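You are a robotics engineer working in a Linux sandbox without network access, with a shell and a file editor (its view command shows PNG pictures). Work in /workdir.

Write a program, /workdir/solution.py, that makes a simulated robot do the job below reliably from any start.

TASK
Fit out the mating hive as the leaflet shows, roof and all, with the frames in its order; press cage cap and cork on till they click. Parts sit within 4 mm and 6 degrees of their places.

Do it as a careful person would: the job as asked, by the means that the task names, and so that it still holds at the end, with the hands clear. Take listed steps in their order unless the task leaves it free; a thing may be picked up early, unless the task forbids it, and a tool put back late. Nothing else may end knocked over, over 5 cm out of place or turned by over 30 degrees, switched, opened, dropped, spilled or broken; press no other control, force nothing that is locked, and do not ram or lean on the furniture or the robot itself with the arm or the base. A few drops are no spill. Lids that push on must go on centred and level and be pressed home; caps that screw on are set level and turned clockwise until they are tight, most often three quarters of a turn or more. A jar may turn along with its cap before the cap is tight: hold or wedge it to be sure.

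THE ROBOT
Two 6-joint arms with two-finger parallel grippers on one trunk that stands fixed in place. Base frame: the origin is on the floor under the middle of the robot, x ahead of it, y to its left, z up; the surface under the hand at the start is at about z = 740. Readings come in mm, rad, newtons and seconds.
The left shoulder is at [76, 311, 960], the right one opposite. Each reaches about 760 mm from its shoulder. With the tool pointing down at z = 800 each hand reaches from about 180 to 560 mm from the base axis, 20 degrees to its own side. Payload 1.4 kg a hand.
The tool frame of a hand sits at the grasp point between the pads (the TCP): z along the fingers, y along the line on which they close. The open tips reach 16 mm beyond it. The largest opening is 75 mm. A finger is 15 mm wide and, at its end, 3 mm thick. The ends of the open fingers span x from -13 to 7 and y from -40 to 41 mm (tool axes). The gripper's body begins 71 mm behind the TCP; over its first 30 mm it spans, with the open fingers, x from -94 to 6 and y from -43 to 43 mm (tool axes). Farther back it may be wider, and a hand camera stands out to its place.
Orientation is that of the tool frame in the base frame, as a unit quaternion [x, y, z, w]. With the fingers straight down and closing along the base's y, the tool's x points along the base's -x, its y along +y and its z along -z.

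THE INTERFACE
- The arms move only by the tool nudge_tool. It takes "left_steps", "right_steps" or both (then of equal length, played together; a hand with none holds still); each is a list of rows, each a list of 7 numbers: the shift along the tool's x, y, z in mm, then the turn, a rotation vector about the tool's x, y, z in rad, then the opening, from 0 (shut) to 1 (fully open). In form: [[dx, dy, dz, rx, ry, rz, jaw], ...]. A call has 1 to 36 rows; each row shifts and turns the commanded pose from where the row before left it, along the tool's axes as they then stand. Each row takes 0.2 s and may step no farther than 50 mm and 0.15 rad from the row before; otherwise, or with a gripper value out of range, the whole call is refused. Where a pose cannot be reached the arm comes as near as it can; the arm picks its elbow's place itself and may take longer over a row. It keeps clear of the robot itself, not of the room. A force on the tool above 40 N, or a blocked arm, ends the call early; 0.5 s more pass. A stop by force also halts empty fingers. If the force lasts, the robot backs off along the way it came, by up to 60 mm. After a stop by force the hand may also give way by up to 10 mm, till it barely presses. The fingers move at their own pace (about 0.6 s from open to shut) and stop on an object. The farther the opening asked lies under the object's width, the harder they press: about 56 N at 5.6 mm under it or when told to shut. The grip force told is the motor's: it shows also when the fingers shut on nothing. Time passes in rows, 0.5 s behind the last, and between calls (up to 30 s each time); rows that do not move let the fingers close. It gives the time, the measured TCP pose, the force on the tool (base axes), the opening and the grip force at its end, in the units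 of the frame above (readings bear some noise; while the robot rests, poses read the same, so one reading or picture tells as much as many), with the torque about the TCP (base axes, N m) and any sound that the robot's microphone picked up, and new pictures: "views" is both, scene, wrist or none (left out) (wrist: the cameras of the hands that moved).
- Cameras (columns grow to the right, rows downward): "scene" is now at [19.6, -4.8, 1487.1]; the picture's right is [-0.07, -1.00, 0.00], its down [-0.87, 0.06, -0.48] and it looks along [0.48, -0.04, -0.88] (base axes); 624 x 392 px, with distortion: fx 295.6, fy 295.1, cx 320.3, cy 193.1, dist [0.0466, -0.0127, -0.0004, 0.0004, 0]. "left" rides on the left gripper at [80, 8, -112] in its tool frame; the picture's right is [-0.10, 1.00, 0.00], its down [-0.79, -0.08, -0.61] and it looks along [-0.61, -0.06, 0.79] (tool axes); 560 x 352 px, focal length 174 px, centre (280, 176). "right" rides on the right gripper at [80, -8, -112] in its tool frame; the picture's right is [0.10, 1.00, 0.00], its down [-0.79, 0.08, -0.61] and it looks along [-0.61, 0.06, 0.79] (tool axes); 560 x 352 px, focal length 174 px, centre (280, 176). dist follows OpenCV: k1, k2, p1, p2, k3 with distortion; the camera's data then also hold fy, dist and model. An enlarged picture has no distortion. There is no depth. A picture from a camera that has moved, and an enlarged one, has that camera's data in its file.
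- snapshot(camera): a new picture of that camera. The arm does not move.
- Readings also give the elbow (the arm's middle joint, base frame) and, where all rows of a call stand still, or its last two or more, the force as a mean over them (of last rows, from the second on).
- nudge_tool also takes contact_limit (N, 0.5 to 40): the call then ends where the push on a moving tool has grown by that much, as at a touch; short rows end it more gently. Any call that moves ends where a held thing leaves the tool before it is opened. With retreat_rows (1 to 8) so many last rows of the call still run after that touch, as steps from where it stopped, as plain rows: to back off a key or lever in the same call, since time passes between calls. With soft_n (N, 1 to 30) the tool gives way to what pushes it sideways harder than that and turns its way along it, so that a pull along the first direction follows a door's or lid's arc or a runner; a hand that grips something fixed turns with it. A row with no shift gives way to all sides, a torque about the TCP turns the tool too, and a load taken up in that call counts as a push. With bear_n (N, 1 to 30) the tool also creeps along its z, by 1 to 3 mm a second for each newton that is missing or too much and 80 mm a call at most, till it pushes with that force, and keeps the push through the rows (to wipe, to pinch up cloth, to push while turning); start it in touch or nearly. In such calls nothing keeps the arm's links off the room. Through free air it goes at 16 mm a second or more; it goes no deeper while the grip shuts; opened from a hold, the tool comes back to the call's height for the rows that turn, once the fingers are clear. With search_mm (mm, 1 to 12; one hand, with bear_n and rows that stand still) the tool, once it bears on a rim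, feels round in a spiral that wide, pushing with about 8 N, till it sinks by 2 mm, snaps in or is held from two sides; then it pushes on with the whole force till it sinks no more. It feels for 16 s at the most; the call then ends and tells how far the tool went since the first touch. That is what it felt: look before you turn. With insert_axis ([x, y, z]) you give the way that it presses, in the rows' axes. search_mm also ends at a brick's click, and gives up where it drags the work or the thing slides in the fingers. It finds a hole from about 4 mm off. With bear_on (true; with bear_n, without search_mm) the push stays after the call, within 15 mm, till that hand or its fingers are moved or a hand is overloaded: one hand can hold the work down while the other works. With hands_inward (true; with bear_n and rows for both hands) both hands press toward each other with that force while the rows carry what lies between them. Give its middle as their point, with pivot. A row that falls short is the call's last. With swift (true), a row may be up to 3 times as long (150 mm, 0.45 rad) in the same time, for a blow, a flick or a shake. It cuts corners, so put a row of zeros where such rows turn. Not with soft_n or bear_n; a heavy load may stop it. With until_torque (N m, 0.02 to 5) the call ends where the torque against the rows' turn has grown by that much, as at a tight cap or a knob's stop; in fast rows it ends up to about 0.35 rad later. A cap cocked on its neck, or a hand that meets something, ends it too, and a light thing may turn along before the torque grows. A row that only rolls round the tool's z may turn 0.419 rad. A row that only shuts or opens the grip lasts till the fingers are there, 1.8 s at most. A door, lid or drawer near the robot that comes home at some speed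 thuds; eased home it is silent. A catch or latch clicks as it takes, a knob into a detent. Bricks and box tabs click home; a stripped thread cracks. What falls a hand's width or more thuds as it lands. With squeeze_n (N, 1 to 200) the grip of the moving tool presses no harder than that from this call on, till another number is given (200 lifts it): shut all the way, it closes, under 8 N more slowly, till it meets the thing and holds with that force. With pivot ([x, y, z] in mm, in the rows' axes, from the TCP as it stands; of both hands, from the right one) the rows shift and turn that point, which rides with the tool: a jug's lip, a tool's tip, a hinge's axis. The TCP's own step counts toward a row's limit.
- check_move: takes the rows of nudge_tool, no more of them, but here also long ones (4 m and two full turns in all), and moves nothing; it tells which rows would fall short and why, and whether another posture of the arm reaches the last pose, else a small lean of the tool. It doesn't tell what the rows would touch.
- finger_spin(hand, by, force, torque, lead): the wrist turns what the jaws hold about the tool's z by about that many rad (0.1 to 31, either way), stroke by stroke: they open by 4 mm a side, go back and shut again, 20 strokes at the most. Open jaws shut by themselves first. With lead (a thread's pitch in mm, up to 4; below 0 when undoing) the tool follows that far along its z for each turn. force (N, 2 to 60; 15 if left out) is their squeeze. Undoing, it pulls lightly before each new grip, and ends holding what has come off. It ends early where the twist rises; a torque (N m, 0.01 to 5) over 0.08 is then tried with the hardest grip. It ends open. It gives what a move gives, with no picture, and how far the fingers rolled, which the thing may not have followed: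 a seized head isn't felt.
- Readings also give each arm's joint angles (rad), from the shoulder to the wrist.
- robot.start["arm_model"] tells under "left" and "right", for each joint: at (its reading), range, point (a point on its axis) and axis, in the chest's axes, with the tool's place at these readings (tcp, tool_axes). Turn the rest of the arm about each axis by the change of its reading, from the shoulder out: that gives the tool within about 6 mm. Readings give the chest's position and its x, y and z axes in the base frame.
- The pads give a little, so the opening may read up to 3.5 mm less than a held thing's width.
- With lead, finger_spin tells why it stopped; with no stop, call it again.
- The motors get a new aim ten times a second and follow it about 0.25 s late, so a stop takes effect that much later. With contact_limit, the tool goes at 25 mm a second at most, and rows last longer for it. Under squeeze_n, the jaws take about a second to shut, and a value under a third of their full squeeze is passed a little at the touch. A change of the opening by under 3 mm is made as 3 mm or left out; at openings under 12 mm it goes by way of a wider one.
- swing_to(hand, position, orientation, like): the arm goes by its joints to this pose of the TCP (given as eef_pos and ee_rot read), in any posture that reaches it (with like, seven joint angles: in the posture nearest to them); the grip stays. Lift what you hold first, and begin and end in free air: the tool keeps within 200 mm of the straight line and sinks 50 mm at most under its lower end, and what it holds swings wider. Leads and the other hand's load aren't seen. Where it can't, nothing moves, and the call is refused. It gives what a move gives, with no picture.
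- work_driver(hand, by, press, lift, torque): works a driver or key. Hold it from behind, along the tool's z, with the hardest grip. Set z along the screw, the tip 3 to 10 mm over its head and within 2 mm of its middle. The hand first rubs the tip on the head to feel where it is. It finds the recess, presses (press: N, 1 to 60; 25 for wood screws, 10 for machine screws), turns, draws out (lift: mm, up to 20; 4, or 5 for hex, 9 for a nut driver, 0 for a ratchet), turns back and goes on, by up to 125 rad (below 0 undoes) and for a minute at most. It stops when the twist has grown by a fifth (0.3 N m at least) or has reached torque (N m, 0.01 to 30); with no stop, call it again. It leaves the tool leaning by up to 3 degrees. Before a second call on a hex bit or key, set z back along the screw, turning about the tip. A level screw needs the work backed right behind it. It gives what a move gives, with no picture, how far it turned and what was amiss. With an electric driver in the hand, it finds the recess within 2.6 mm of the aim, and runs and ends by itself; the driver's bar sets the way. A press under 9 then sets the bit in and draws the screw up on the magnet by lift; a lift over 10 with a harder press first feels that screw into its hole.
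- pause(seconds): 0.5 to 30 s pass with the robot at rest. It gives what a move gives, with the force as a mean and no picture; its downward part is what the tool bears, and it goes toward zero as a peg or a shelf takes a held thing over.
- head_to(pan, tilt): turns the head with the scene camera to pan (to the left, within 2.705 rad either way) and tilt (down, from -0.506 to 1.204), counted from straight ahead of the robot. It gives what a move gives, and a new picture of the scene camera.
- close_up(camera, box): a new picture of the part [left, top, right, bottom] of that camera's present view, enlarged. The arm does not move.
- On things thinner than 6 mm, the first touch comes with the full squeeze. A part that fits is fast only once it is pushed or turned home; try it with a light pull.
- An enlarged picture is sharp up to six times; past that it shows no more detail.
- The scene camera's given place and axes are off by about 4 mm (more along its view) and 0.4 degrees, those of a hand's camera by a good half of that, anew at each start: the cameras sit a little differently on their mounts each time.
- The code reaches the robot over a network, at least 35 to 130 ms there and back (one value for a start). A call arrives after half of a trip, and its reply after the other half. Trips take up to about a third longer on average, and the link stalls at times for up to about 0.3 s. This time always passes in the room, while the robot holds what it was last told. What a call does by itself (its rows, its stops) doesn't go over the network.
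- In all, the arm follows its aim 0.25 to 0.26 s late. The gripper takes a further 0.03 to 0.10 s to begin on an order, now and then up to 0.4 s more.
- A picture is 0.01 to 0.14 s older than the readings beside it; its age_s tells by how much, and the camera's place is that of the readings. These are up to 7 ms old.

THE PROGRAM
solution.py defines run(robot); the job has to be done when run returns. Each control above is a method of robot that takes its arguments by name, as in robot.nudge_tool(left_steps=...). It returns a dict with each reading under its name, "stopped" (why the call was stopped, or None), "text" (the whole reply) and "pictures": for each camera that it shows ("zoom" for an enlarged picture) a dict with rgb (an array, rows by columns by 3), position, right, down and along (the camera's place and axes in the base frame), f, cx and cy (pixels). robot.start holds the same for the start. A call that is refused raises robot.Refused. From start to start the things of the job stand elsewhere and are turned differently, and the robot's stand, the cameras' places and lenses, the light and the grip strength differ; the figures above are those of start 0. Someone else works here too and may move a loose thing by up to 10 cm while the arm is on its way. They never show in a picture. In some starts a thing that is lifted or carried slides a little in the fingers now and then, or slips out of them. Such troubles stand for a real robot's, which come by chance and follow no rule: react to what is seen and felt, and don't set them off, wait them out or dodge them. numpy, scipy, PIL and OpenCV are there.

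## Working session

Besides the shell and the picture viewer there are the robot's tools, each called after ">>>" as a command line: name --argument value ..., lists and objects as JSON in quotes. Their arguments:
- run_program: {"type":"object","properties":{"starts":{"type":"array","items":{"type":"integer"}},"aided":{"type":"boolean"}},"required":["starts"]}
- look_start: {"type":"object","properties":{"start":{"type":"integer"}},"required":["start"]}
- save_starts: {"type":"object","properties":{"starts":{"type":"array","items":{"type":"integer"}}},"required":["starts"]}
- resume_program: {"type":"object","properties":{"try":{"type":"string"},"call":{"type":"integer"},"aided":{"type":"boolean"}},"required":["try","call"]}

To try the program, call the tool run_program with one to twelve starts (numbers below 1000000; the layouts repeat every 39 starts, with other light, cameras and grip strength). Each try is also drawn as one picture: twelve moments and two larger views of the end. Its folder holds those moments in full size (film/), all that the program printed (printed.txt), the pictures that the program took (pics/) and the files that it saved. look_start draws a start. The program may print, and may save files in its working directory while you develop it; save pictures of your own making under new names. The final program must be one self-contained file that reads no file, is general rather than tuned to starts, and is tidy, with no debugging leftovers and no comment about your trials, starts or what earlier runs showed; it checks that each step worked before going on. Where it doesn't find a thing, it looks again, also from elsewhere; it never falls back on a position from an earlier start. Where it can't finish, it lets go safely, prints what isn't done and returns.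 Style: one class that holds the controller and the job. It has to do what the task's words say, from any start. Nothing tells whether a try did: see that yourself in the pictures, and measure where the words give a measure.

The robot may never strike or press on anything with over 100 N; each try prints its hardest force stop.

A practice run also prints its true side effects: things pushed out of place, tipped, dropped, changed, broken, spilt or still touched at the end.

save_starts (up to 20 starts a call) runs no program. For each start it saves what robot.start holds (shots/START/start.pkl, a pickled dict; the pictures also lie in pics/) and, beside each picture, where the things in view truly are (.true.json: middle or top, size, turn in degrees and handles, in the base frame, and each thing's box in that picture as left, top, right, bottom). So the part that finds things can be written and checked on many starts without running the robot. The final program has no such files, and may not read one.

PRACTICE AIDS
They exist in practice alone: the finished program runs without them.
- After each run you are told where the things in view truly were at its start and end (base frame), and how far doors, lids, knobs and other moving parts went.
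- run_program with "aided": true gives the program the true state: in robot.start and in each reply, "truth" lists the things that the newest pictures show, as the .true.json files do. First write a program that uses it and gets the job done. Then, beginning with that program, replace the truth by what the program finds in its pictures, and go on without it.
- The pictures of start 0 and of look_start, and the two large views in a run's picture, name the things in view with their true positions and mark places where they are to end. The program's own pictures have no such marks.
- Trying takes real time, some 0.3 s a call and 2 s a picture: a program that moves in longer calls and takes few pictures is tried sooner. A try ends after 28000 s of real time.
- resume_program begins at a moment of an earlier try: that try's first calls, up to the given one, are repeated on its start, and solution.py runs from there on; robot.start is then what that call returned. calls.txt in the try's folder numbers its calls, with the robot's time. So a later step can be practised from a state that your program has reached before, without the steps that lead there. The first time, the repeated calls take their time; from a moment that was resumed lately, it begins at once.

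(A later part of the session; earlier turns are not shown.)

```bash
cd /workdir && cat src/30_shapes.py src/35_steps.py
```

```text
# ---------------------------------------------------------------- shapes of the things
# A shape is a list of convex pieces. Its origin lies in the middle of its foot.

# Lightness and two hues of a face that looks up, counted from the table's; then how much each varies.
COLOURS = {
    "table": (0, 0, 0, 0.22, 0.035, 0.04), "yellow": (0.45, -0.18, 0.13, 0.33, 0.05, 0.09),
    "wood": (0.45, -0.09, -0.05, 0.22, 0.035, 0.045), "ply": (0.46, -0.14, -0.1, 0.22, 0.035, 0.04),
    "oak": (0.22, -0.03, 0.01, 0.25, 0.04, 0.05), "dark": (-0.45, 0.01, -0.1, 0.3, 0.07, 0.08),
    "comb": (-0.5, 0, 0.15, 0.4, 0.1, 0.12), "green": (0, -0.8, -0.25, 0.4, 0.2, 0.07),
    "white": (0.7, -0.28, -0.29, 0.33, 0.04, 0.05), "red": (-0.1, 0.63, -0.01, 0.22, 0.22, 0.11),
    "cork": (0.43, -0.08, -0.04, 0.17, 0.035, 0.045), "steel": (0.33, -0.21, -0.22, 0.42, 0.09, 0.11),
    "zinc": (0.32, -0.32, -0.33, 0.25, 0.04, 0.05), "paper": (0.7, -0.26, -0.26, 0.3, 0.04, 0.05),
    "lemon": (0.5, -0.16, 0.35, 0.16, 0.05, 0.12), "orange": (0.17, 0.42, 0.29, 0.16, 0.13, 0.13),
    "brown": (-0.38, 0.03, -0.05, 0.22, 0.05, 0.06), "black": (-1.0, -0.05, -0.1, 0.55, 0.15, 0.15)}
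SIDE_SHADE = np.array([-0.45, 0.07, 0.09])
PAINT = {name: number for number, name in enumerate(COLOURS)}


def piece(corners, colour):
    corners = np.array(corners, float)
    equations = ConvexHull(corners).equations
    planes = equations[np.unique(equations.round(4) + 0.0, axis=0, return_index=True)[1]]
    touches = np.abs(corners @ planes[:, :3].T + planes[:, 3]) < 0.01
    edges = [(corners[i], corners[j], *planes[touches[i] & touches[j], :3][:2])
             for i in range(len(corners)) for j in range(i) if (touches[i] & touches[j]).sum() > 1]
    low, high = corners.min(0), corners.max(0)
    return Record(corners=corners, planes=planes, edges=np.array(edges), paint=PAINT[colour],
                  middle=(low + high) / 2, half=(high - low) / 2, round=len(corners) > 16)


def block(xs, ys, zs, colour):
    return [piece(list(product(*[(-v, v) if np.isscalar(v) else v for v in (xs, ys)], zs)), colour)]


def pair(xs, ys, zs, colour, axis):
    """A block and its mirror image across an axis."""
    first = block(xs, ys, zs, colour)
    return first + [piece(first[0].corners * (1 - 2 * axis), colour)]


def drum(rings, colour):
    angles = np.arange(20) * 18 * DEG
    return [piece([(r * np.cos(a), r * np.sin(a), z) for z, r in rings for a in angles], colour)]


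def sheet(xs, ys, zs, hole_xs, hole_ys, colour):
    """A board with a square hole."""
    return (block((xs[0], hole_xs[0]), ys, zs, colour) + block((hole_xs[1], xs[1]), ys, zs, colour)
            + block(hole_xs, (ys[0], hole_ys[0]), zs, colour) + block(hole_xs, (hole_ys[1], ys[1]), zs, colour))


def comb_frame(label):
    return (block(9.5, 73, (84, 94), "wood") + block(9.5, 53, (0, 8), "wood") + block(7, 53, (8, 84), "comb")
            + pair(9.5, (53, 59), (0, 84), "wood", Y) + block(9, 34.5, (94, 94.1), label))


def shape(pieces):
    corners = np.concatenate([p.corners for p in pieces])
    low, high = corners.min(0), corners.max(0)
    return Record(pieces=pieces, edges=np.concatenate([p.edges for p in pieces]),
                  hull=corners[ConvexHull(corners).vertices], middle=(low + high) / 2, half=(high - low) / 2,
                  middles=np.array([p.middle for p in pieces]), halves=np.array([p.half for p in pieces]),
                  round=np.array([p.round for p in pieces]))


TEETH = [(x - 5.5, x + 5.5) for x in -97.7 + 35.1 * np.arange(5)] + [(101, 104.6)]
CAGE_SLOT, CORK_HOLE, PLY = (-27.5, -38.4), (75.0, 38.6), 6.0

SHAPES = {name: shape(pieces) for name, pieces in {
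    "box": (block(119, 80, (16, 28), "yellow") + block(46, 80, (0, 6), "oak")
            + pair((46, 119), 80, (0, 16), "yellow", X) + pair((104.6, 119), 80, (28, 135), "yellow", X)
            + pair(104.6, (74.5, 80), (121, 135), "yellow", Y) + block(104.6, (65.5, 80), (28, 121), "yellow")
            + block(104.6, (-80, -65.5), (39, 121), "yellow") + pair((30, 104.6), (-80, -65.5), (28, 39), "yellow", X)
            + pair((34, 48), (-89, -86.5), (19, 62.5), "oak", X) + pair((41.4, 48), (-86.5, -80), (19, 62.5), "oak", X)
            + [tooth for xs in TEETH for tooth in pair(xs, (65.8, 74.5), (121, 129), "steel", Y)]),
    "guard": (block(40, (-4, 0), (0, 56), "steel") + block(6, (-26, -4), (38, 56), "steel")
              + [piece([(x + 4.2 * np.cos(a), y, 8 + 4.2 * np.sin(a)) for a in np.arange(0.5, 8) * np.pi / 4
                        for y in (-4.1, 0.1)], "black") for x in range(-24, 25, 12)]),
    "landing board": block(45, 39.5, (0, 9), "wood") + block(7, (-37, -23), (9, 26), "wood"),
    "foundation frame": comb_frame("lemon"),
    "brood frame": comb_frame("brown"),
    "honey frame": comb_frame("orange"),
    "feeder": (pair((19.5, 23), 58, (0, 94), "green", X) + pair(19.5, (54.5, 58), (0, 94), "green", Y)
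               + pair(23, (58, 73), (84, 94), "green", Y) + block(19.5, 54.5, (0, 3), "green")),
    "float": block(17, 52, (0, 7.5), "oak") + drum([(7.5, 5.7), (84, 5.7)], "wood"),
    "crown board": (pair(119, (72.5, 80), (PLY, 30), "wood", Y) + pair((111.5, 119), 72.5, (PLY, 30), "wood", X)
                    + block(111.5, 5.5, (PLY, 28), "wood")
                    + sheet((-119, 119), (-80, 0), (0, PLY), CAGE_SLOT[0] + np.array([-6.5, 6.5]),
                            CAGE_SLOT[1] + np.array([-17.8, 17.8]), "ply")
                    + sheet((-119, 119), (0, 80), (0, PLY), CORK_HOLE[0] + np.array([-12.5, 12.5]),
                            CORK_HOLE[1] + np.array([-12.5, 12.5]), "ply")),
    "cage": block(6, 17, (0, 56), "white") + block(9, 20, (56, 65), "white") + drum([(65, 5.7), (73, 5.7)], "white"),
    "cap": drum([(0, 9.5), (12, 9.5)], "red"),
    "cork": drum([(0, 12), (8, 12)], "cork") + drum([(8, 17.9), (22, 17.9), (24, 16.6)], "cork"),
    "roof": (block(129, 90, (0, 42), "yellow") + block(129.5, 90.5, (42, 45), "zinc")
             + block(59, 8.5, (45, 66), "wood")),
    "rack": (block(125, 74, (0, 6), "dark") + pair(125, (63, 74), (84, 94), "dark", Y)
             + pair((115, 125), (63, 74), (6, 84), "dark", X) + pair((115, 125), (-74, -63), (6, 84), "dark", X)),
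    "parts block": block(50, 45, (0, 24), "dark"),
    "leaflet": block(210, 1, (0, 297), "paper"),
    "apron": block(60, (-200, -80), (0, 100), "table"),
    "hand": (block((-95, 15), 48, (-110, -50), "dark") + block((-40, 10), 30, (-50, 16), "dark")
             + block((0, 105), 28, (-140, -95), "dark") + block((-90, 0), 45, (-280, -110), "dark")),
    "heap": block(90, 90, (0, 95), "dark"),
    "robot": (block((-200, 196), 416, (872, 888), "dark") + pair((-20, 140), (220, 380), (888, 1000), "dark", Y)
              + block((-80, 70), 70, (888, 1600), "dark")),
}.items()}
FRAMES = ("foundation frame", "honey frame", "brood frame")
SHAPES |= {kind + " top": shape([part for part in SHAPES[kind].pieces if part.middle[2] > 84]) for kind in FRAMES}

SYMMETRY = {"box": 1, "guard": 1, "landing board": 1, "crown board": 1, "leaflet": 1, "cap": 24, "cork": 24}


def likenesses(kind):
    """The turns about its own upright axis that leave a thing as it was."""
    count = SYMMETRY.get(kind, 2)
    return spin(Z, np.arange(count) * 2 * np.pi / count)


def nearest(kind, at, other):
    """Of the poses in which a thing looks the same, the one that is turned most like another pose."""
    alike = at @ likenesses(kind)
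    return alike[np.linalg.norm(turn_of(alike @ inverse(other)), axis=1).argmin()]


def full_turn(kind, at):
    """The least turn about the upright that leaves a thing in a pose as it was."""
    return 2 * np.pi / (len(likenesses(kind)) if abs(at[2, 2]) > 0.99 else 1)


def resting(kind, up):
    """A thing on the table with one of its own directions pointing up."""
    at = pose(turn=unit(np.cross(up, Z) + 1e-6 * X) * np.arccos(np.clip(up[2], -1, 1)))
    at[:3, 3] = -carry(at, SHAPES[kind].middle) * [1, 1, 0]
    at[2, 3] = TABLE - carry(at, SHAPES[kind].hull)[:, 2].min()
    return at


def unlike(kind, ups, angle):
    """A thing on the table in those of some attitudes that differ from each other by an angle or more."""
    kept = []
    for up in ups:
        if all((carry(likenesses(kind), up) @ other).max() < np.cos(angle) for other in kept):
            kept.append(up)
    return [resting(kind, up) for up in kept]


@cache
def rests_of(kind):
    """The ways in which a thing lies firmly on the table; it usually stands, and is set down, in the first."""
    form, lean = SHAPES[kind], {"guard": 60, "leaflet": -26.8}.get(kind, 0) * DEG
    masses = form.halves.prod(1)
    rocking = carry(spin(Z, np.arange(8) * 45 * DEG) @ spin(X, 13 * DEG), Z)

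    def height(ups):
        return ((masses @ form.middles / masses.sum() - form.hull) @ ups.T).max(0)

    ups = sorted(-ConvexHull(form.hull).equations[:, :3], key=height)
    firm = [up for up in ups if height(rocking @ resting(kind, up)[:3, :3]).min() > height(up)]
    return unlike(kind, [carry(spin(X, -lean), Z), *firm], 15 * DEG)


def leanings(kind):
    """Attitudes all round, for a thing that lies propped on others."""
    return unlike(kind, unit(np.random.default_rng(0).normal(size=(600, 3))), 22 * DEG)


def lies_firmly(thing):
    ups = carry(likenesses(thing.kind), thing.at[2, :3])
    return max((ups @ rest[2, :3]).max() for rest in rests_of(thing.kind)) > np.cos(1.5 * DEG)


def body(kind, at, name=None):
    return Record(kind=kind, name=name or kind, shape=SHAPES[kind], at=at, base=None)


def middle_of(thing):
    return carry(thing.at, thing.shape.middle)


def corners_of(thing):
    return carry(thing.at, thing.shape.hull)


# ---------------------------------------------------------------- the leaflet's steps

def step(name, base, place, way, gates, push=4, kind=None, lean=0, lag=5.5, play=4.5, guide=None):
    """A part and its seat on a base.

    way lists offsets from the seat, from where the part is let go outward. At a gate, given by its number
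    on the way, a point of the part is about to enter something: the base, or first a guide. push (N) brings
    the part home. A part that stays behind its aim by more than lag has caught on something. It may seem to
    sit beside its seat by play, which is small for the parts that nothing holds in place.
    """
    return Record(name=name, kind=kind or name, base=base, seat=pose(place), gates=gates, push=push, lag=lag,
                  way=pose(np.add(place, way), lean * DEG * X), play=play, guide=guide)


def upward(*heights):
    return np.outer(heights, Z)


def frame_step(name, x, **options):
    return step(name, "box", (x, 0, 37), upward(0, 18, 103, 116), {1: 84 * Z, 2: 0 * Z}, **options)


CLICKING_PUSH = 31
STEPS = [
    step("landing board", "box", (0, -80.5, 6.4), [(0, 0, 0), (0, -44, 0), (0, -56, 4), (0, -60, 24)], {1: 39.5 * Y}, 5,
         play=2.6),
    # The fingers that pick the guard up leave it leaning in the mouth of its guides; its handle takes it home.
    step("guard", "box", (0, -81, 26), [(0, 1.7, 27), (0, 1.7, 42), (0, -10, 49), (0, -28, 57)], {1: 0 * Z}, 10,
         lean=14, lag=9),
    frame_step("foundation frame", -80.2),
    frame_step("brood frame", -45.8),
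    frame_step("second brood frame", -9.3, kind="brood frame"),
    frame_step("honey frame", 25.1),
    frame_step("feeder", 75, play=3),
    step("float", "feeder", (0, 0, 3.5), upward(9, 98, 112), {1: 0 * Z}, 0),
    step("crown board", "box", (0, 0, 135), upward(0, 6, 25), {1: 0 * Z}, 0, play=2.4),
    step("cage", "crown board", (*CAGE_SLOT, PLY - 56), upward(8, 63, 96), {1: 0 * Z}),
    step("cork", "crown board", (*CORK_HOLE, PLY - 8), upward(0, 15, 48), {1: 0 * Z}, CLICKING_PUSH, lag=6.3),
    step("cap", "cage", (0, 0, 65), upward(0, 15, 40), {1: 0 * Z}, CLICKING_PUSH, lag=6.3),
    step("roof", "box", (0, 0, 127), upward(0, 15, 45, 60), {1: 0 * Z, 2: 0 * Z}, guide="crown board")]
SEATS = {part.name: part.seat for part in STEPS}
RECHECKS = {"float": STEPS[2:7], "cap": STEPS[8:9], "roof": STEPS[:2]}  # what is looked over again after a step


def off_seat(kind, at, seat):
    """How a part lies off its seat, in the seat's axes: the shift of its middle, and its turn."""
    turns, middle = turn_of(inverse(seat @ likenesses(kind)) @ at), SHAPES[kind].middle
    best = np.linalg.norm(turns, axis=1).argmin()
    return carry(inverse(seat) @ at, middle) - middle, turns[best] * [1, 1, len(turns) < 3]
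```

```bash
cd /workdir && cat src/40_fit.py
```

```text
# ---------------------------------------------------------------- fitting shapes to pictures

TONES = np.array([[0.33, 0.45, 0.22], [1.0, -1.0, 0.0], [0.25, 0.35, -0.6]])  # from the logs of red, green, blue
WELL_BORNE = 0.42
SWELLING = 0.4
TABLE_TONE = np.array([4.55, 0.32, 0.34])
PAINT_TONES, PAINT_SPREADS = np.split(np.array(list(COLOURS.values())), 2, axis=1)


def tones(colours):
    return np.log(colours.clip(0) + 8) @ TONES.T


def tone_of(paint, normal):
    return PAINT_TONES[paint] + (1 - normal[..., 2:].clip(0)) * SIDE_SHADE


def camera_pose(picture):
    return frame_of(picture["position"], np.array(picture["down"]), np.array(picture["along"]))


def view_of(picture, at, blind=()):
    """A picture from a camera pose; blind lists the balls that hide parts of it."""
    blind = np.reshape(blind, (-1, 4))
    return Record(at=at, f=picture["f"], centre=np.array([picture["cx"], picture["cy"]]) - 0.5,
                  size=np.array(picture["rgb"].shape[1::-1]), table=TABLE_TONE,
                  blind=blind[np.linalg.norm(blind[:, :3] - at[:3, 3], axis=1) > 65],
                  image=cv2.GaussianBlur(picture["rgb"].astype(np.float32), (0, 0), 0.7))


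def balance(view, usual):
    """The table's tone in a view: the commonest one near the usual one."""
    spots = np.array(list(product(np.arange(260, 860, 12), np.arange(-560, 560, 12), [TABLE])))
    seen = tones(sample(view.image, project(view, spots[in_sight(view, spots)])[0]))
    tone = usual
    for _ in range(8):
        weights = np.exp(-0.5 * (((seen - tone) / [0.25, 0.035, 0.035]) ** 2).sum(1))
        tone = (weights @ seen + 40 * usual) / (weights.sum() + 40)
    return tone


def project(view, points):
    """Pixels and depths of points."""
    local = carry(inverse(view.at), points)
    return view.centre + view.f * local[..., :2] / local[..., 2:].clip(1), local[..., 2]


def rays_of(view, pixels):
    return unit(np.c_[(pixels - view.centre) / view.f, np.ones(len(pixels))]) @ view.at[:3, :3].T


def sample(image, pixels):
    flat = pixels.reshape(-1, 2).astype(np.float32)
    rows = np.pad(flat, ((0, 1024 - len(flat) % 1024), (0, 0))).reshape(-1, 1024, 2)
    values = cv2.remap(image, rows, None, cv2.INTER_LINEAR, borderMode=cv2.BORDER_REPLICATE)
    return values.reshape(-1, *image.shape[2:])[:len(flat)].reshape(pixels.shape[:-1] + image.shape[2:])


def cast(eye, rays, bodies):
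    """What unit rays from an eye meet first: distance, number of the body (-1 for none), paint and normal."""
    count = len(rays)
    far, who, paint, normal = np.full(count, 1e5), np.full(count, -1), np.zeros(count, int), np.tile(Z, (count, 1))
    for number, thing in enumerate(bodies):
        origin, local = carry(inverse(thing.at), eye), rays @ thing.at[:3, :3]
        offsets = thing.shape.middles - origin
        beyond = (offsets ** 2).sum(1) - (thing.shape.halves ** 2).sum(1)
        close = (offsets @ local.T > np.sqrt(beyond.clip(0))[:, None]) | (beyond < 0)[:, None]
        for index in np.flatnonzero(close.any(1)):
            part, which = thing.shape.pieces[index], np.flatnonzero(close[index])
            slope = local[which] @ part.planes[:, :3].T + 1e-12
            cuts = -(part.planes[:, :3] @ origin + part.planes[:, 3]) / slope
            entries = np.where(slope < 0, cuts, -1e9)
            entry = entries.max(1)
            hit = (entry > 1) & (entry < np.minimum(np.where(slope < 0, 1e9, cuts).min(1), far[which]))
            which = which[hit]
            far[which], who[which], paint[which] = entry[hit], number, part.paint
            normal[which] = part.planes[entries[hit].argmax(1), :3] @ thing.at[:3, :3].T
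    return far, who, paint, normal


def in_sight(view, points, border=4):
    """Whether points lie in the picture and behind none of its blind balls."""
    pixels, depth = project(view, points)
    offsets, middles = points - view.at[:3, 3], view.blind[:, :3] - view.at[:3, 3]
    along = unit(offsets) @ middles.T
    hidden = (((middles ** 2).sum(1) - along ** 2 < view.blind[:, 3] ** 2) & (along > 0)
              & (along < np.linalg.norm(offsets, axis=-1, keepdims=True) + view.blind[:, 3]))
    return (depth > 25) & ((pixels > border) & (pixels < view.size - border)).all(-1) & ~hidden.any(-1)


def outline(view, bodies, wanted, points_each=220):
    """Points on those edges of the wanted bodies that should show, with what lies to both sides of each."""
    eye, points, tangents, owners = view.at[:3, 3], [], [], []
    for number, thing in enumerate(bodies):
        if not any(thing is other for other in wanted):
            continue
        edges = thing.shape.edges
        facing = np.einsum("ek,efk->ef", carry(inverse(thing.at), eye) - edges[:, 0], edges[:, 2:]) > 0
        sharp = (edges[:, 2] * edges[:, 3]).sum(1) < 0.7
        ends = carry(thing.at, edges[(facing.sum(1) == 1) | (facing.all(1) & sharp), :2])
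        lengths = np.linalg.norm(np.diff(project(view, ends)[0], axis=1)[:, 0], axis=1).clip(0, 900)
        step = np.clip(lengths.sum() / points_each / 2, 2.5, 14)
        marks, bounds = np.arange(step / 2, lengths.sum(), step), np.cumsum(lengths)
        edge = np.searchsorted(bounds, marks)
        tangent = ends[edge, 1] - ends[edge, 0]
        points.append(ends[edge, 1] - tangent * ((bounds[edge] - marks) / lengths[edge])[:, None])
        tangents.append(tangent)
        owners.append(np.full(len(edge), number))
    keep = in_sight(view, np.concatenate(points))
    points, tangents, owners = (np.concatenate(rows)[keep] for rows in (points, tangents, owners))
    across = unit(np.cross(points - eye, tangents))
    rays = unit(np.r_[points - 0.06 * across, points + 0.06 * across] - eye)
    far, who, paint, normal = (v.reshape(2, len(points), *v.shape[1:]) for v in cast(eye, rays, bodies))
    keep = ((np.abs(far.min(0) - np.linalg.norm(points - eye, axis=1)) < 1) & (who == owners).any(0)
            & (((normal[0] * normal[1]).sum(1) < 0.85) | (paint[0] != paint[1]) | (np.abs(far[0] - far[1]) > 2)))
    points, across = points[keep], across[keep]
    pixels, depth = project(view, points)
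    flat = across @ view.at[:3, :2]
    push = across * (view.f / depth / np.linalg.norm(flat, axis=1))[:, None]
    return Record(points=points, tangents=unit(tangents[keep]), owner=owners[keep], pixels=pixels, across=unit(flat),
                  scale=view.f / depth, slopes=np.c_[push, np.cross(points, push)], paint=paint[:, keep],
                  normal=normal[:, keep], outward=np.diff(1.0 * (who != owners), axis=0)[0, keep])


def edge_weight(marks, before, after, strength):
    """How much a step in tone looks like the edge that the outline expects there."""
    wanted, spreads = tone_of(marks.paint, marks.normal)[:, :, None], PAINT_SPREADS[marks.paint][:, :, None]
    step, seen = wanted[1] - wanted[0], (after - before) * [1, 3, 3]
    misfit = np.log1p((((np.array([before, after]) - wanted) / (spreads + 0.15 * np.abs(step))) ** 2).mean(-1)).sum(0)
    step = step * [1, 3, 3]
    alike = (seen * step).sum(-1) / (np.linalg.norm(seen, axis=-1) + 0.03) / (np.linalg.norm(step, axis=-1) + 0.15)
    return 1 / (1 + np.exp(4.1 - 8 * strength / (strength + 0.1) + 0.8 * misfit - 1.3 * alike))


def crossings(view, marks, reach):
    """For each outline point the likeliest edges across it within reach: offsets (px) and weights."""
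    offsets = np.arange(-reach - 4, reach + 5)
    line = marks.pixels[:, None] + offsets[:, None] * marks.across[:, None]
    aside = marks.across[:, None, ::-1] * [-1.5, 1.5]
    colour = sum(sample(view.image, line + k * aside) for k in (-1, 0, 1)) / 3
    rise = (colour[:, 2:] - colour[:, :-2]) / (cv2.blur(colour, (5, 1))[:, 1:-1] + 8)
    strength = np.linalg.norm(rise @ TONES.T * [1, 1.5, 1.5], axis=2)
    left, middle, right = strength[:, 2:-4], strength[:, 3:-3], strength[:, 4:-2]
    tone = tones(colour) - view.table
    weight = edge_weight(marks, tone[:, 2:-6], tone[:, 6:-2], middle) * ((middle >= left) & (middle > right))
    best = np.argsort(-weight, axis=1)[:, :3 + reach // 10]
    places = offsets[4:-4] + (0.5 * (left - right) / np.minimum(left - 2 * middle + right, -1e-6)).clip(-1, 1)
    return np.take_along_axis(places, best, 1), np.take_along_axis(weight, best, 1)


def agree(slopes, places, weights, blur, worth, start, guesses):
    """Refines guesses for the unknowns till the outline lies on edges; gives the best and its covariance."""
    def pull(values, width):
        return weights * np.exp(-0.5 * ((places - (values @ slopes.T)[..., None]) / width[:, None]) ** 2)

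    def merit(values, width):
        return np.log(0.1 + pull(values, width).sum(-1)) @ worth - 0.5 * ((start + values) ** 2).sum(-1)

    spread = np.sqrt(np.mean(((guesses - guesses[0]) @ slopes.T) ** 2))
    wide = np.clip(spread / 4, 2, 7)
    values = guesses[np.argsort(-merit(guesses, np.hypot(blur, wide)))[:12]]
    values[-1] = guesses[0]
    for extra in wide * np.array([1, 0.85, 0.7, 0.55, 0.4, 0.3, 0.2, 0.1, 0, 0, 0]):
        width = np.hypot(blur, extra)
        pulls = pull(values, width)
        share = worth / width ** 2 / (0.1 + pulls.sum(-1))
        stiffness = (slopes.T * (share * pulls.sum(-1))[:, None]) @ slopes + np.eye(len(start))
        values = np.linalg.solve(stiffness, (share * (pulls * places).sum(-1) @ slopes - start)[..., None])[..., 0]
    best = merit(values, blur).argmax()
    return values[best], np.linalg.inv(stiffness[best]), pull(values[best], 1.5 * blur).max(-1)


def fit(views, bodies, wanted, play, stages=(0, 1, 2)):
    """Moves bodies and cameras till the wanted bodies' outlines lie on the edges in the views.

    play lists what may move together, and by which twists (one standard deviation each); later stages search
    more narrowly. Each body may also look a little fatter or thinner than its shape. Gives the amounts of the
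    twists, their covariance, and for each wanted body's name how well it is borne out (0 to 1) and by how many points.
    """
    numbers = [number for number, thing in enumerate(bodies) if any(thing is other for other in wanted)]
    count = sum(twists.shape[1] for _, twists in play) + len(numbers)
    movers, column = {}, 0
    for members, twists in play:
        for member in members:
            moves = movers.setdefault(id(member), (member, member.at, np.zeros((6, count))))[2]
            moves[:, column:column + twists.shape[1]] = twists
        column += twists.shape[1]

    def moves_of(member):
        return movers[id(member)][2] if id(member) in movers else np.zeros((6, count))

    body_moves = np.array([moves_of(thing) for thing in bodies])
    amounts, covariance, dice = np.zeros(count), np.eye(count), np.random.default_rng(0)
    owners = support = np.zeros(0)
    for stage in stages if wanted else ():
        rows = []
        for view in views:
            marks = outline(view, bodies, wanted, 220 if stage else 110)
            if len(marks.points):
                slopes = np.einsum("nt,ntk->nk", marks.slopes, body_moves[marks.owner] - moves_of(view))
                slopes[:, column:] = (SWELLING * marks.outward * marks.scale)[:, None] * np.equal.outer(marks.owner, numbers)
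                spread = np.percentile(np.linalg.norm(slopes, axis=1), 90)
                rows.append((view, marks, slopes, np.clip(2.2 * spread / 4 ** stage, 6, 70)))
        if not rows:
            break
        reach = int(max(row[3] for row in rows))
        places, weights = (np.concatenate(column) for column in zip(*[crossings(v, m, reach) for v, m, _, _ in rows]))
        slopes, owners = np.concatenate([row[2] for row in rows]), np.concatenate([row[1].owner for row in rows])
        places -= slopes[:, column:] @ amounts[column:, None]
        blur = np.hypot(0.7, 0.4 * np.concatenate([row[1].scale for row in rows]))
        guesses = dice.normal(size=((700, 60, 12)[stage], count)) / 4 ** stage
        guesses[0] = 0
        step, covariance, support = agree(slopes.astype(np.float32), places.astype(np.float32), weights, blur,
                                          np.full(len(blur), 0.25), amounts, guesses.astype(np.float32))
        amounts = amounts + step
        for member, start, moves in movers.values():
            member.at = motion(moves @ amounts) @ start
    borne = {bodies[n].name: (support[owners == n].sum() / max((owners == n).sum(), 1), int((owners == n).sum())) for n in numbers}
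    return Record(amounts=amounts, covariance=covariance, borne=borne)


def support(result, *things):
    """How well a fit bears some things out, or all of them."""
    shares, counts = np.reshape([result.borne[thing.name] for thing in things] or list(result.borne.values()), (-1, 2)).T
    return shares @ counts / (counts.sum() + 8)


def around(at, reach):
    return at[:3, 3] + reach * np.r_[np.eye(3), -np.eye(3)]


def box_around(view, points, least, most):
    """The part of a view to enlarge, within limits, so that it shows some points."""
    pixels = project(view, points)[0].clip(0, view.size)
    half = view.size / 2 * np.clip((1.15 * np.ptp(pixels, axis=0) / view.size).max(), 1 / most, 1 / least)
    middle = ((pixels.min(0) + pixels.max(0)) / 2).clip(half, view.size - half)
    return np.r_[middle - half, middle + half].round().astype(int).tolist()


def stitch(pictures):
    """One picture from enlarged parts of the same view."""
    f = np.mean([p["f"] for p in pictures])
    low = np.min([-f / p["f"] * np.array([p["cx"], p["cy"]]) for p in pictures], axis=0)
    high = np.max([f / p["f"] * (np.array(p["rgb"].shape[1::-1]) - [p["cx"], p["cy"]]) for p in pictures], axis=0)
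    size = tuple(int(v) for v in high - low)
    total, weights = np.zeros((*size[::-1], 3), np.float32), np.full((*size[::-1], 1), 1e-9, np.float32)
    for p in pictures:
        k = f / p["f"]
        warp = np.array([[k, 0, k * (0.5 - p["cx"]) - low[0] - 0.5], [0, k, k * (0.5 - p["cy"]) - low[1] - 0.5]])
        weight = cv2.warpAffine(np.ones(p["rgb"].shape[:2], np.float32), warp, size, borderValue=1e-6)[..., None]
        total += weight * cv2.warpAffine(p["rgb"], warp, size, flags=cv2.INTER_CUBIC, borderMode=cv2.BORDER_REPLICATE)
        weights += weight
    return {**pictures[0], "rgb": total / weights, "f": f, "cx": -low[0], "cy": -low[1]}
```

```bash
cd /workdir && cat src/60_plan.py
```

```text
# ---------------------------------------------------------------- clearances

ROBOT = body("robot", pose())


def gaps(balls, bodies, far=40.0):
    """Distance from each ball to the nearest body, up to a limit."""
    flat = np.array(balls.reshape(-1, 4).T, np.float32, order="C")
    points, radii, least = flat[:3], flat[3], np.full(flat.shape[1], far, np.float32)
    for thing in bodies:
        form, corners = thing.shape, np.float32(corners_of(thing))[..., None]
        near = np.flatnonzero(np.maximum(corners.min(0) - points, points - corners.max(0)).max(0) < least + radii)
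        if len(near):
            local = np.float32(thing.at[:3, :3].T @ (points[:, near] - thing.at[:3, 3:]))
            offsets = np.abs(local[:, None] - np.float32(form.middles.T[..., None]))
            offsets[0, form.round] = np.hypot(offsets[0, form.round], offsets[1, form.round])
            offsets[1, form.round] = 0
            outside = offsets - np.float32(form.halves.T[..., None])
            distance = np.sqrt((np.maximum(outside, 0) ** 2).sum(0)) + np.minimum(outside.max(0), 0)
            least[near] = np.minimum(least[near], distance.min(0) - radii[near])
    return least.reshape(balls.shape[:-1])


def over_table(balls):
    return (balls[..., 2] - balls[..., 3] - TABLE).min(-1)


def off_table(points, ground):
    """How far points reach beyond the lines that bound the table's top."""
    return (points[..., :2] @ ground[:, :2].T + ground[:, 2]).max((-1, -2))


def off_robot(balls):
    """How far the balls stay from where the robot's guard against itself begins."""
    return gaps(np.concatenate([balls[..., :3], balls[..., 3:].clip(20)], -1), [ROBOT]).min(-1)


@cache
def filling(kind):
    """Balls that fill a thing's outline."""
    form = SHAPES[kind]
    counts = np.ceil(2 * form.half / np.clip(form.half.max() / 3.5, 12, 30)).astype(int)
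    cell = form.half / counts
    middles = np.array(list(product(*[np.linspace(-h, h, n) for h, n in zip(form.half - cell, counts)]))) + form.middle
    balls = np.c_[middles, np.full(len(middles), 0.8 * np.linalg.norm(cell))]
    return balls[gaps(balls, [body(kind, pose())]) < 0]


# ---------------------------------------------------------------- grasps

def all_round(middle, width, cost):
    return [(middle, np.array([np.cos(a), np.sin(a), 0]), width, cost) for a in np.arange(6) * np.pi / 6]


# Where the fingers may pinch a thing: the middle, the line of closing, the width, and how poor a hold it is.
FRAME_PINCHES = [((0, 0, 87), X, 19, 0), ((0, 22, 87), X, 19, 1.5), ((0, 67, 89), Z, 10, 5), ((0, 54, 50), X, 19, 6)]
PINCHES = {
    "box": ([((x, 0, 120), X, 14.4, 0) for x in (-111.8, 111.8)]
            + [((x, y, 110), Y, 14.5, 1) for x in (-80, -10, 75) for y in (-72.7, 72.7)]),
    "guard": ([((0, -17, 47), X, 12, 0), ((0, -21, 52), X, 12, 0.5)]
              + [((side * x, -2, z), Y, 4, 0.5) for x, z in ((22, 46), (31, 38), (32, 48)) for side in (1, -1)]),
    "landing board": [((0, -30, 19), X, 14, 0), ((0, -30, 19), Y, 14, 0.3)],
    "foundation frame": FRAME_PINCHES, "brood frame": FRAME_PINCHES, "honey frame": FRAME_PINCHES,
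    "feeder": [((0, 0, 84), X, 46, 0), ((21.25, 0, 82), X, 3.5, 0.5), ((21.25, -20, 82), X, 3.5, 1.5),
               ((21.25, 20, 82), X, 3.5, 1.5), ((0, 66, 89), Z, 10, 4)],
    "float": all_round((0, 0, 78), 11.4, 0) + all_round((0, 0, 40), 11.4, 1),
    "crown board": [((x, 0, 18), Y, 11, abs(x) / 20) for x in (-25, 0, 25)],
    "cage": ([((0, 0, 62), X, 18, 0), ((0, 13, 62), X, 18, 1), ((0, 0, 62), Y, 40, 0.5), ((0, 10, 40), X, 12, 1),
              ((0, 0, 30), Y, 34, 1)] + all_round((0, 0, 69), 11.4, 1)),
    "cap": [((0, 0, 8), X, 19, 0), ((0, 0, 6), Z, 12, 1)],
    "cork": [((0, 0, 18), X, 35.6, 0), ((0, 0, 12), Z, 24, 1)],
    "roof": [((0, 0, 57), Y, 17, 0), ((14, 0, 57), Y, 17, 2)]}
PAD = np.array([(x, 0, z, 0) for x in np.arange(-5, 6, 2) for z in np.arange(-5, 16, 2)], float)
SPARE_OPENINGS = np.array([9, 15, 26])
BACKING = pose(np.outer([0, 14, 32, 55], -Z))
HANDS = list(SIDE)
CAMERA_SIGHT = np.array([-0.58, 0, 0.81])
DETOUR = 6  # the cost of setting a thing down on its way


@cache
def grasps_of(kind):
    """Tool poses in a thing's own axes that pinch it well; those that its symmetry makes alike share a row."""
    options = []
    for middle, axis, width, cost in PINCHES[kind]:
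        for angle, flip, shallow in product(np.arange(30) * 12 * DEG, (1, -1), (1, 6, 10, 13)):
            along = carry(spin(axis, angle), X if axis[2] else Z)
            options.append((frame_of(middle - shallow * along, flip * axis, along), width, cost))
    tools, widths, costs = (np.array(column) for column in zip(*options))
    itself = [body(kind, pose())]
    own = gaps(carry_balls(tools[:, None] @ BACKING, hand_balls("left", widths[:, None] + 8)), itself, 4.0).min((1, 2))
    pads = PAD + np.multiply.outer(widths[:, None] / 2 - 1.2, [0, 1, 0, 0])
    area = 4 * (gaps(carry_balls(tools, pads), itself, 1.0) < 0).sum(1)
    keep = (own > 2) & (area >= 36)
    tools = likenesses(kind) @ tools[keep, None]
    return Record(tools=tools.reshape(-1, 4, 4), alike=tools.shape[1], widths=np.repeat(widths[keep], tools.shape[1]),
                  costs=np.repeat(costs[keep] + (4 - own[keep]) / 2 + 130 / area[keep], tools.shape[1]))


def shun(kind, tool):
    """Makes the grasps dearer that resemble one which has failed."""
    grasps = grasps_of(kind)
    offsets = inverse(tool) @ grasps.tools
    near = np.exp(-(turn_of(offsets) ** 2).sum(1) / 0.3 ** 2 - (offsets[:, :3, 3] ** 2).sum(1) / 15 ** 2)
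    grasps.costs = grasps.costs + 3 * np.repeat(near.reshape(-1, grasps.alike).max(1), grasps.alike)


def strain(room):
    """The cost of coming close to a joint's limit."""
    return np.where(room > 0.05, 2 * ((0.3 - room).clip(0) / 0.2) ** 2, np.inf)


def crowding(margin):
    """The cost of coming close to another thing."""
    return np.where(margin > 1, ((8 - margin).clip(0) / 4) ** 2, np.inf)


def awkwardness(tools):
    """The cost of fingers that lean, and of a camera that looks at them from low down."""
    return 1 + tools[..., 2, 2] + 7 * (0.6 + tools[..., 2, :3] @ CAMERA_SIGHT).clip(0)


def rough_costs(grasps, ways):
    """For each way (poses of a thing, from its rest outward), hand and grasp: a cost that heeds only reach and table."""
    costs, heights = np.full((len(ways), 2, len(grasps.tools)), np.inf), {}
    for row, way in zip(costs, ways):
        level = way[0, 2].round(3).tobytes()
        if level not in heights:
            heights[level] = over_table(carry_balls(way[0] @ grasps.tools, hand_balls("left", grasps.widths + 9)))
        above = np.flatnonzero(heights[level] > 0.5)
        for side, hand in enumerate(HANDS):
            some = above[solve(hand, way[0] @ grasps.tools[above])[1] > 0.05]
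            tools = np.array([way[0] @ grasps.tools[some] @ BACKING[-1], *(way[[0, -1], None] @ grasps.tools[some])])
            row[side, some] = strain(solve(hand, tools)[1].min(0)) + grasps.costs[some] + awkwardness(tools[1])
    return costs


def exact_costs(tools, widths, way, hand, obstacles):
    """What nearness to other things adds to the cost of some grasps, and the best opening for each."""
    empty, laden = way[0] @ tools[:, None] @ BACKING, way @ tools[:, None]
    q, room = solve(hand, np.concatenate([empty, laden], 1))
    links = arm_balls(hand, q)[..., 4:, :]

    def hands(poses, spare):
        return carry_balls(poses, hand_balls(hand, widths[:, None] + spare))

    def clearance(balls):
        return gaps(balls, obstacles, 13.0).min((1, 2))

    margins = np.array([np.minimum(clearance(hands(empty, spare)), spare / 2) for spare in SPARE_OPENINGS])
    margin = np.minimum(margins.max(0), np.minimum(clearance(hands(laden, 0)), clearance(links) - 4))
    own = off_robot(np.concatenate([hands(np.concatenate([empty, laden], 1), 9), links], 2)).min(1)
    allowed = (own > 3) & (room.min(1) > 0.05) & (over_table(links).min(1) > 10)
    spare = SPARE_OPENINGS[(margins + 0.02 * SPARE_OPENINGS[:, None]).argmax(0)]
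    return np.where(allowed, crowding(margin) + ((40 - own).clip(0) / 10) ** 2, np.inf), widths + spare


def refine(costs, openings, merits, grasps, way, obstacles):
    """Makes the most promising rough costs (by hand and grasp) of a way exact; those then have an opening."""
    for side, hand in enumerate(HANDS):
        if not openings[side].any():
            some = np.flatnonzero(np.isfinite(costs[side]))
            balls = carry_balls(way[0] @ grasps.tools[some], hand_balls(hand, grasps.widths[some] + 9))
            costs[side, some[(gaps(balls, obstacles, 2.0).min(1) < 1) | (off_robot(balls) < 3)]] = np.inf
    merits = np.where(openings > 0, np.inf, costs + merits)
    sides, best = np.unravel_index(np.argsort(merits, axis=None)[:min(30, np.isfinite(merits).sum())], merits.shape)
    for side in set(sides):
        some = best[sides == side]
        extra, openings[side, some] = exact_costs(grasps.tools[some], grasps.widths[some], way, HANDS[side], obstacles)
        costs[side, some] += extra


def best_hold(grasps, way, obstacles, priors=0.0):
    """The hand and grasp that suit a way best, given what each costs beforehand; None if none will do."""
    costs = rough_costs(grasps, [way])[0] + priors
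    openings = np.zeros_like(costs)
    while np.isfinite(costs).any():
        side, index = np.unravel_index(costs.argmin(), costs.shape)
        if openings[side, index]:
            return Record(hand=HANDS[side], tool=grasps.tools[index], width=grasps.widths[index], leave=way, join=way,
                          openings=[openings[side, index]] * 2, cost=costs[side, index])
        refine(costs, openings, 0, grasps, way, obstacles)
    return None


def choose_moves(grasps, start, goals, stops, obstacles, ground):
    """The best chain of moves that takes a thing from a way to one of the goals, if need be by some stops.

    Each move tells the hand, the grasp, the ways that it leaves and joins, and the opening at both.
    """
    def first_costs(some):
        risks = ((off_table(np.array([way[:1, :3, 3] for way in some]), ground) + 130).clip(0) / 50) ** 2
        return rough_costs(grasps, some).reshape(len(some), -1, grasps.alike) + risks[:, None, None]

    ways, count = [start, *goals], len(grasps.tools)
    ends, costs = np.arange(1, len(ways)), first_costs(ways)
    openings, moves, least = np.zeros_like(costs), None, np.inf

    def best_chain(length):
        layers = [np.array([0])] + [np.arange(ends[-1] + 1, len(ways))] * (length - 1) + [ends]
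        least, reached, holding = costs.min(2), [np.zeros(1)], []
        for here, there in zip(layers, layers[1:]):
            holding.append((reached[-1][:, None] + least[here]).min(0))
            reached.append((holding[-1] + least[there]).min(1))
        row, chain = ends[reached[-1].argmin()], []
        for layer, held, before in zip(layers[-2::-1], holding[::-1], reached[-2::-1]):
            hold = (held + least[row]).argmin()
            chain.insert(0, (layer[(before + least[layer, hold]).argmin()], row, hold))
            row = chain[0][0]
        return reached[-1].min(), chain

    def move(source, target, hold):
        options = [hold * grasps.alike + costs[row, hold].argmin() for row in (source, target)]
        first, second = (grasps.tools[option % count] for option in options)
        return Record(hand=HANDS[options[0] // count], tool=first, width=grasps.widths[options[0] % count],
                      leave=ways[source], join=ways[target] @ second @ inverse(first),
                      openings=[openings[row].ravel()[option] for row, option in zip((source, target), options)],
                      cost=costs[[source, target], hold].min(1).sum())

    for length in (1, 2, 3) if goals else ():
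        if moves and least < costs[0].min() + costs[ends].min() + (DETOUR + 2.5) * (length - 1):
            break
        if length == 2:
            more = stops() if np.isfinite(costs[0]).any() and np.isfinite(costs[1:]).any() else []
            if not more:
                break
            ways, costs = ways + more, np.r_[costs, first_costs(more)]
            openings = np.r_[openings, np.zeros_like(costs[-len(more):])]
        for _ in range(120):
            total, chain = best_chain(length)
            if total + DETOUR * (length - 1) >= least:
                break
            unsure = [(row, other) for *rows, hold in chain for row, other in (rows, rows[::-1])
                      if not openings[row, hold, costs[row, hold].argmin()]]
            if not unsure:
                moves, least = [move(*link) for link in chain], total + DETOUR * (length - 1)
            for row, other in unsure:
                merits = np.repeat(costs[other].min(1), grasps.alike).reshape(2, count)
                refine(costs[row].reshape(2, count), openings[row].reshape(2, count), merits, grasps, ways[row], obstacles)
    return moves


def lifting_way(kind, at, obstacles):
    """Poses straight up from a thing's rest till it is clear of what stands around it."""
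    heights = np.arange(30, 160, 14)
    clear = gaps(carry_balls(pose(np.outer(heights, Z)) @ at, filling(kind)), obstacles).min(1) > 5
    return pose(np.outer(np.linspace(0, heights[clear.argmax()], 4), Z)) @ at


def free_stops(kind, rest, obstacles, kept_clear, ground):
    """Ways to set a thing down in one of its rests where the table is free."""
    spots = np.array(list(product(np.arange(230, 700, 20), np.arange(-660, 661, 20), [0])))
    turned = spin(Z, np.arange(0, full_turn(kind, rest), 30 * DEG)) @ rest
    balls = carry_balls(pose(spots)[:, None] @ turned, filling(kind))
    room = np.minimum(gaps(balls, obstacles, 60.0).min(-1), gaps(balls, kept_clear, 60.0).min(-1) + 12)
    reach = np.min([np.abs(np.linalg.norm((spots - shoulder(hand))[:, :2], axis=1) - 400) for hand in HANDS], axis=0)
    merit = np.where((off_table(balls, ground) < -20) & (room > 15), room - (reach[:, None] - 80).clip(0) / 4, -np.inf)
    stops = []
    while np.isfinite(merit).any() and len(stops) < 200:
        best = merit.max(1).argmax()
        stops += [pose(np.outer([0, 12, 30], Z) + spots[best]) @ at for at in turned[np.isfinite(merit[best])]]
        merit[np.linalg.norm(spots - spots[best], axis=1) < 70] = -np.inf
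    return stops


# ---------------------------------------------------------------- paths through free air

def span(hand, first, second):
    """A measure (mm) of the way between two postures."""
    levers = np.array([480, 480, 400, 330, 300, 260])
    return np.linalg.norm((first - second) * levers, axis=-1)


def find_path(hand, start, end, clearance, dice):
    """Postures from start to end whose straight joins keep clear; clearance gives the margin of postures."""
    def clear(firsts, seconds):
        counts = (span(hand, firsts, seconds) / 18).astype(int) + 2
        join = np.repeat(np.arange(len(counts)), counts)
        shares = np.concatenate([np.linspace(0, 1, count) for count in counts])[:, None]
        postures = firsts[join] + shares * (seconds - firsts)[join]
        needed = np.minimum(*(margin + wanted / 140 * span(hand, postures, q) - 1.5 for margin, q in zip(at_ends, (start, end))))
        return np.bincount(join, clearance(postures) < needed.clip(max=wanted)) == 0

    def grow(tree):
        """Adds branches, mostly upward ones, to a list of paths."""
        stems = [tree[k] for k in dice.integers(len(tree), size=100)]
        tips = np.array([stem[-1] for stem in stems])
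        tools, wander = forward(hand, tips), dice.uniform(0, 1, (100, 1)) ** 2
        turned = pose(turn=0.45 * wander * dice.normal(size=(100, 3))) @ tools
        turned[:, :3, 3] = tools[:, :3, 3] + 80 * wander * dice.normal(size=(100, 3)) + np.outer(dice.uniform(0, 180, 100), Z)
        postures, room = solve(hand, turned)
        postures[room < 0.06] = tips[room < 0.06] + 0.15 * dice.normal(size=((room < 0.06).sum(), 6))
        good = (solve(hand, forward(hand, postures))[1] > 0.06) & clear(tips, postures)
        tree += [np.r_[stems[k], postures[[k]]] for k in np.flatnonzero(good)]

    def length(path):
        return span(hand, path[:-1], path[1:]).sum() + 40 * len(path)

    def shortened(path):
        skip = np.flatnonzero(clear(np.tile(path[0], (len(path) - 1, 1)), path[1:])).max(initial=0) + 1
        return np.r_[path[:1], shortened(path[skip:])] if skip < len(path) - 1 else path[[0, -1]]

    at_ends, outs, ins = clearance(np.array([start, end])), [start[None]], [end[None]]
    for wanted in (28, 28, 28, 28, 14, 14, 14, 7, 7, 7, 7):
        firsts, seconds = (np.array([path[-1] for path in tree]) for tree in (outs, ins))
        joins = span(hand, firsts[:, None], seconds)
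        totals = np.add.outer(*([length(path) for path in tree] for tree in (outs, ins))) + joins
        some = np.r_[np.argsort(totals, axis=None)[:30], np.argsort(joins, axis=None)[:20], dice.permutation(joins.size)[:25]]
        for batch in np.array_split(sorted(set(some), key=totals.item), len(some) // 15 + 1):
            first, second = np.unravel_index(batch, totals.shape)
            for k in np.flatnonzero(clear(firsts[first], seconds[second]))[:1]:
                return shortened(np.r_[outs[first[k]], ins[second[k]][::-1]])
        grow(outs)
        grow(ins)
    return None
```

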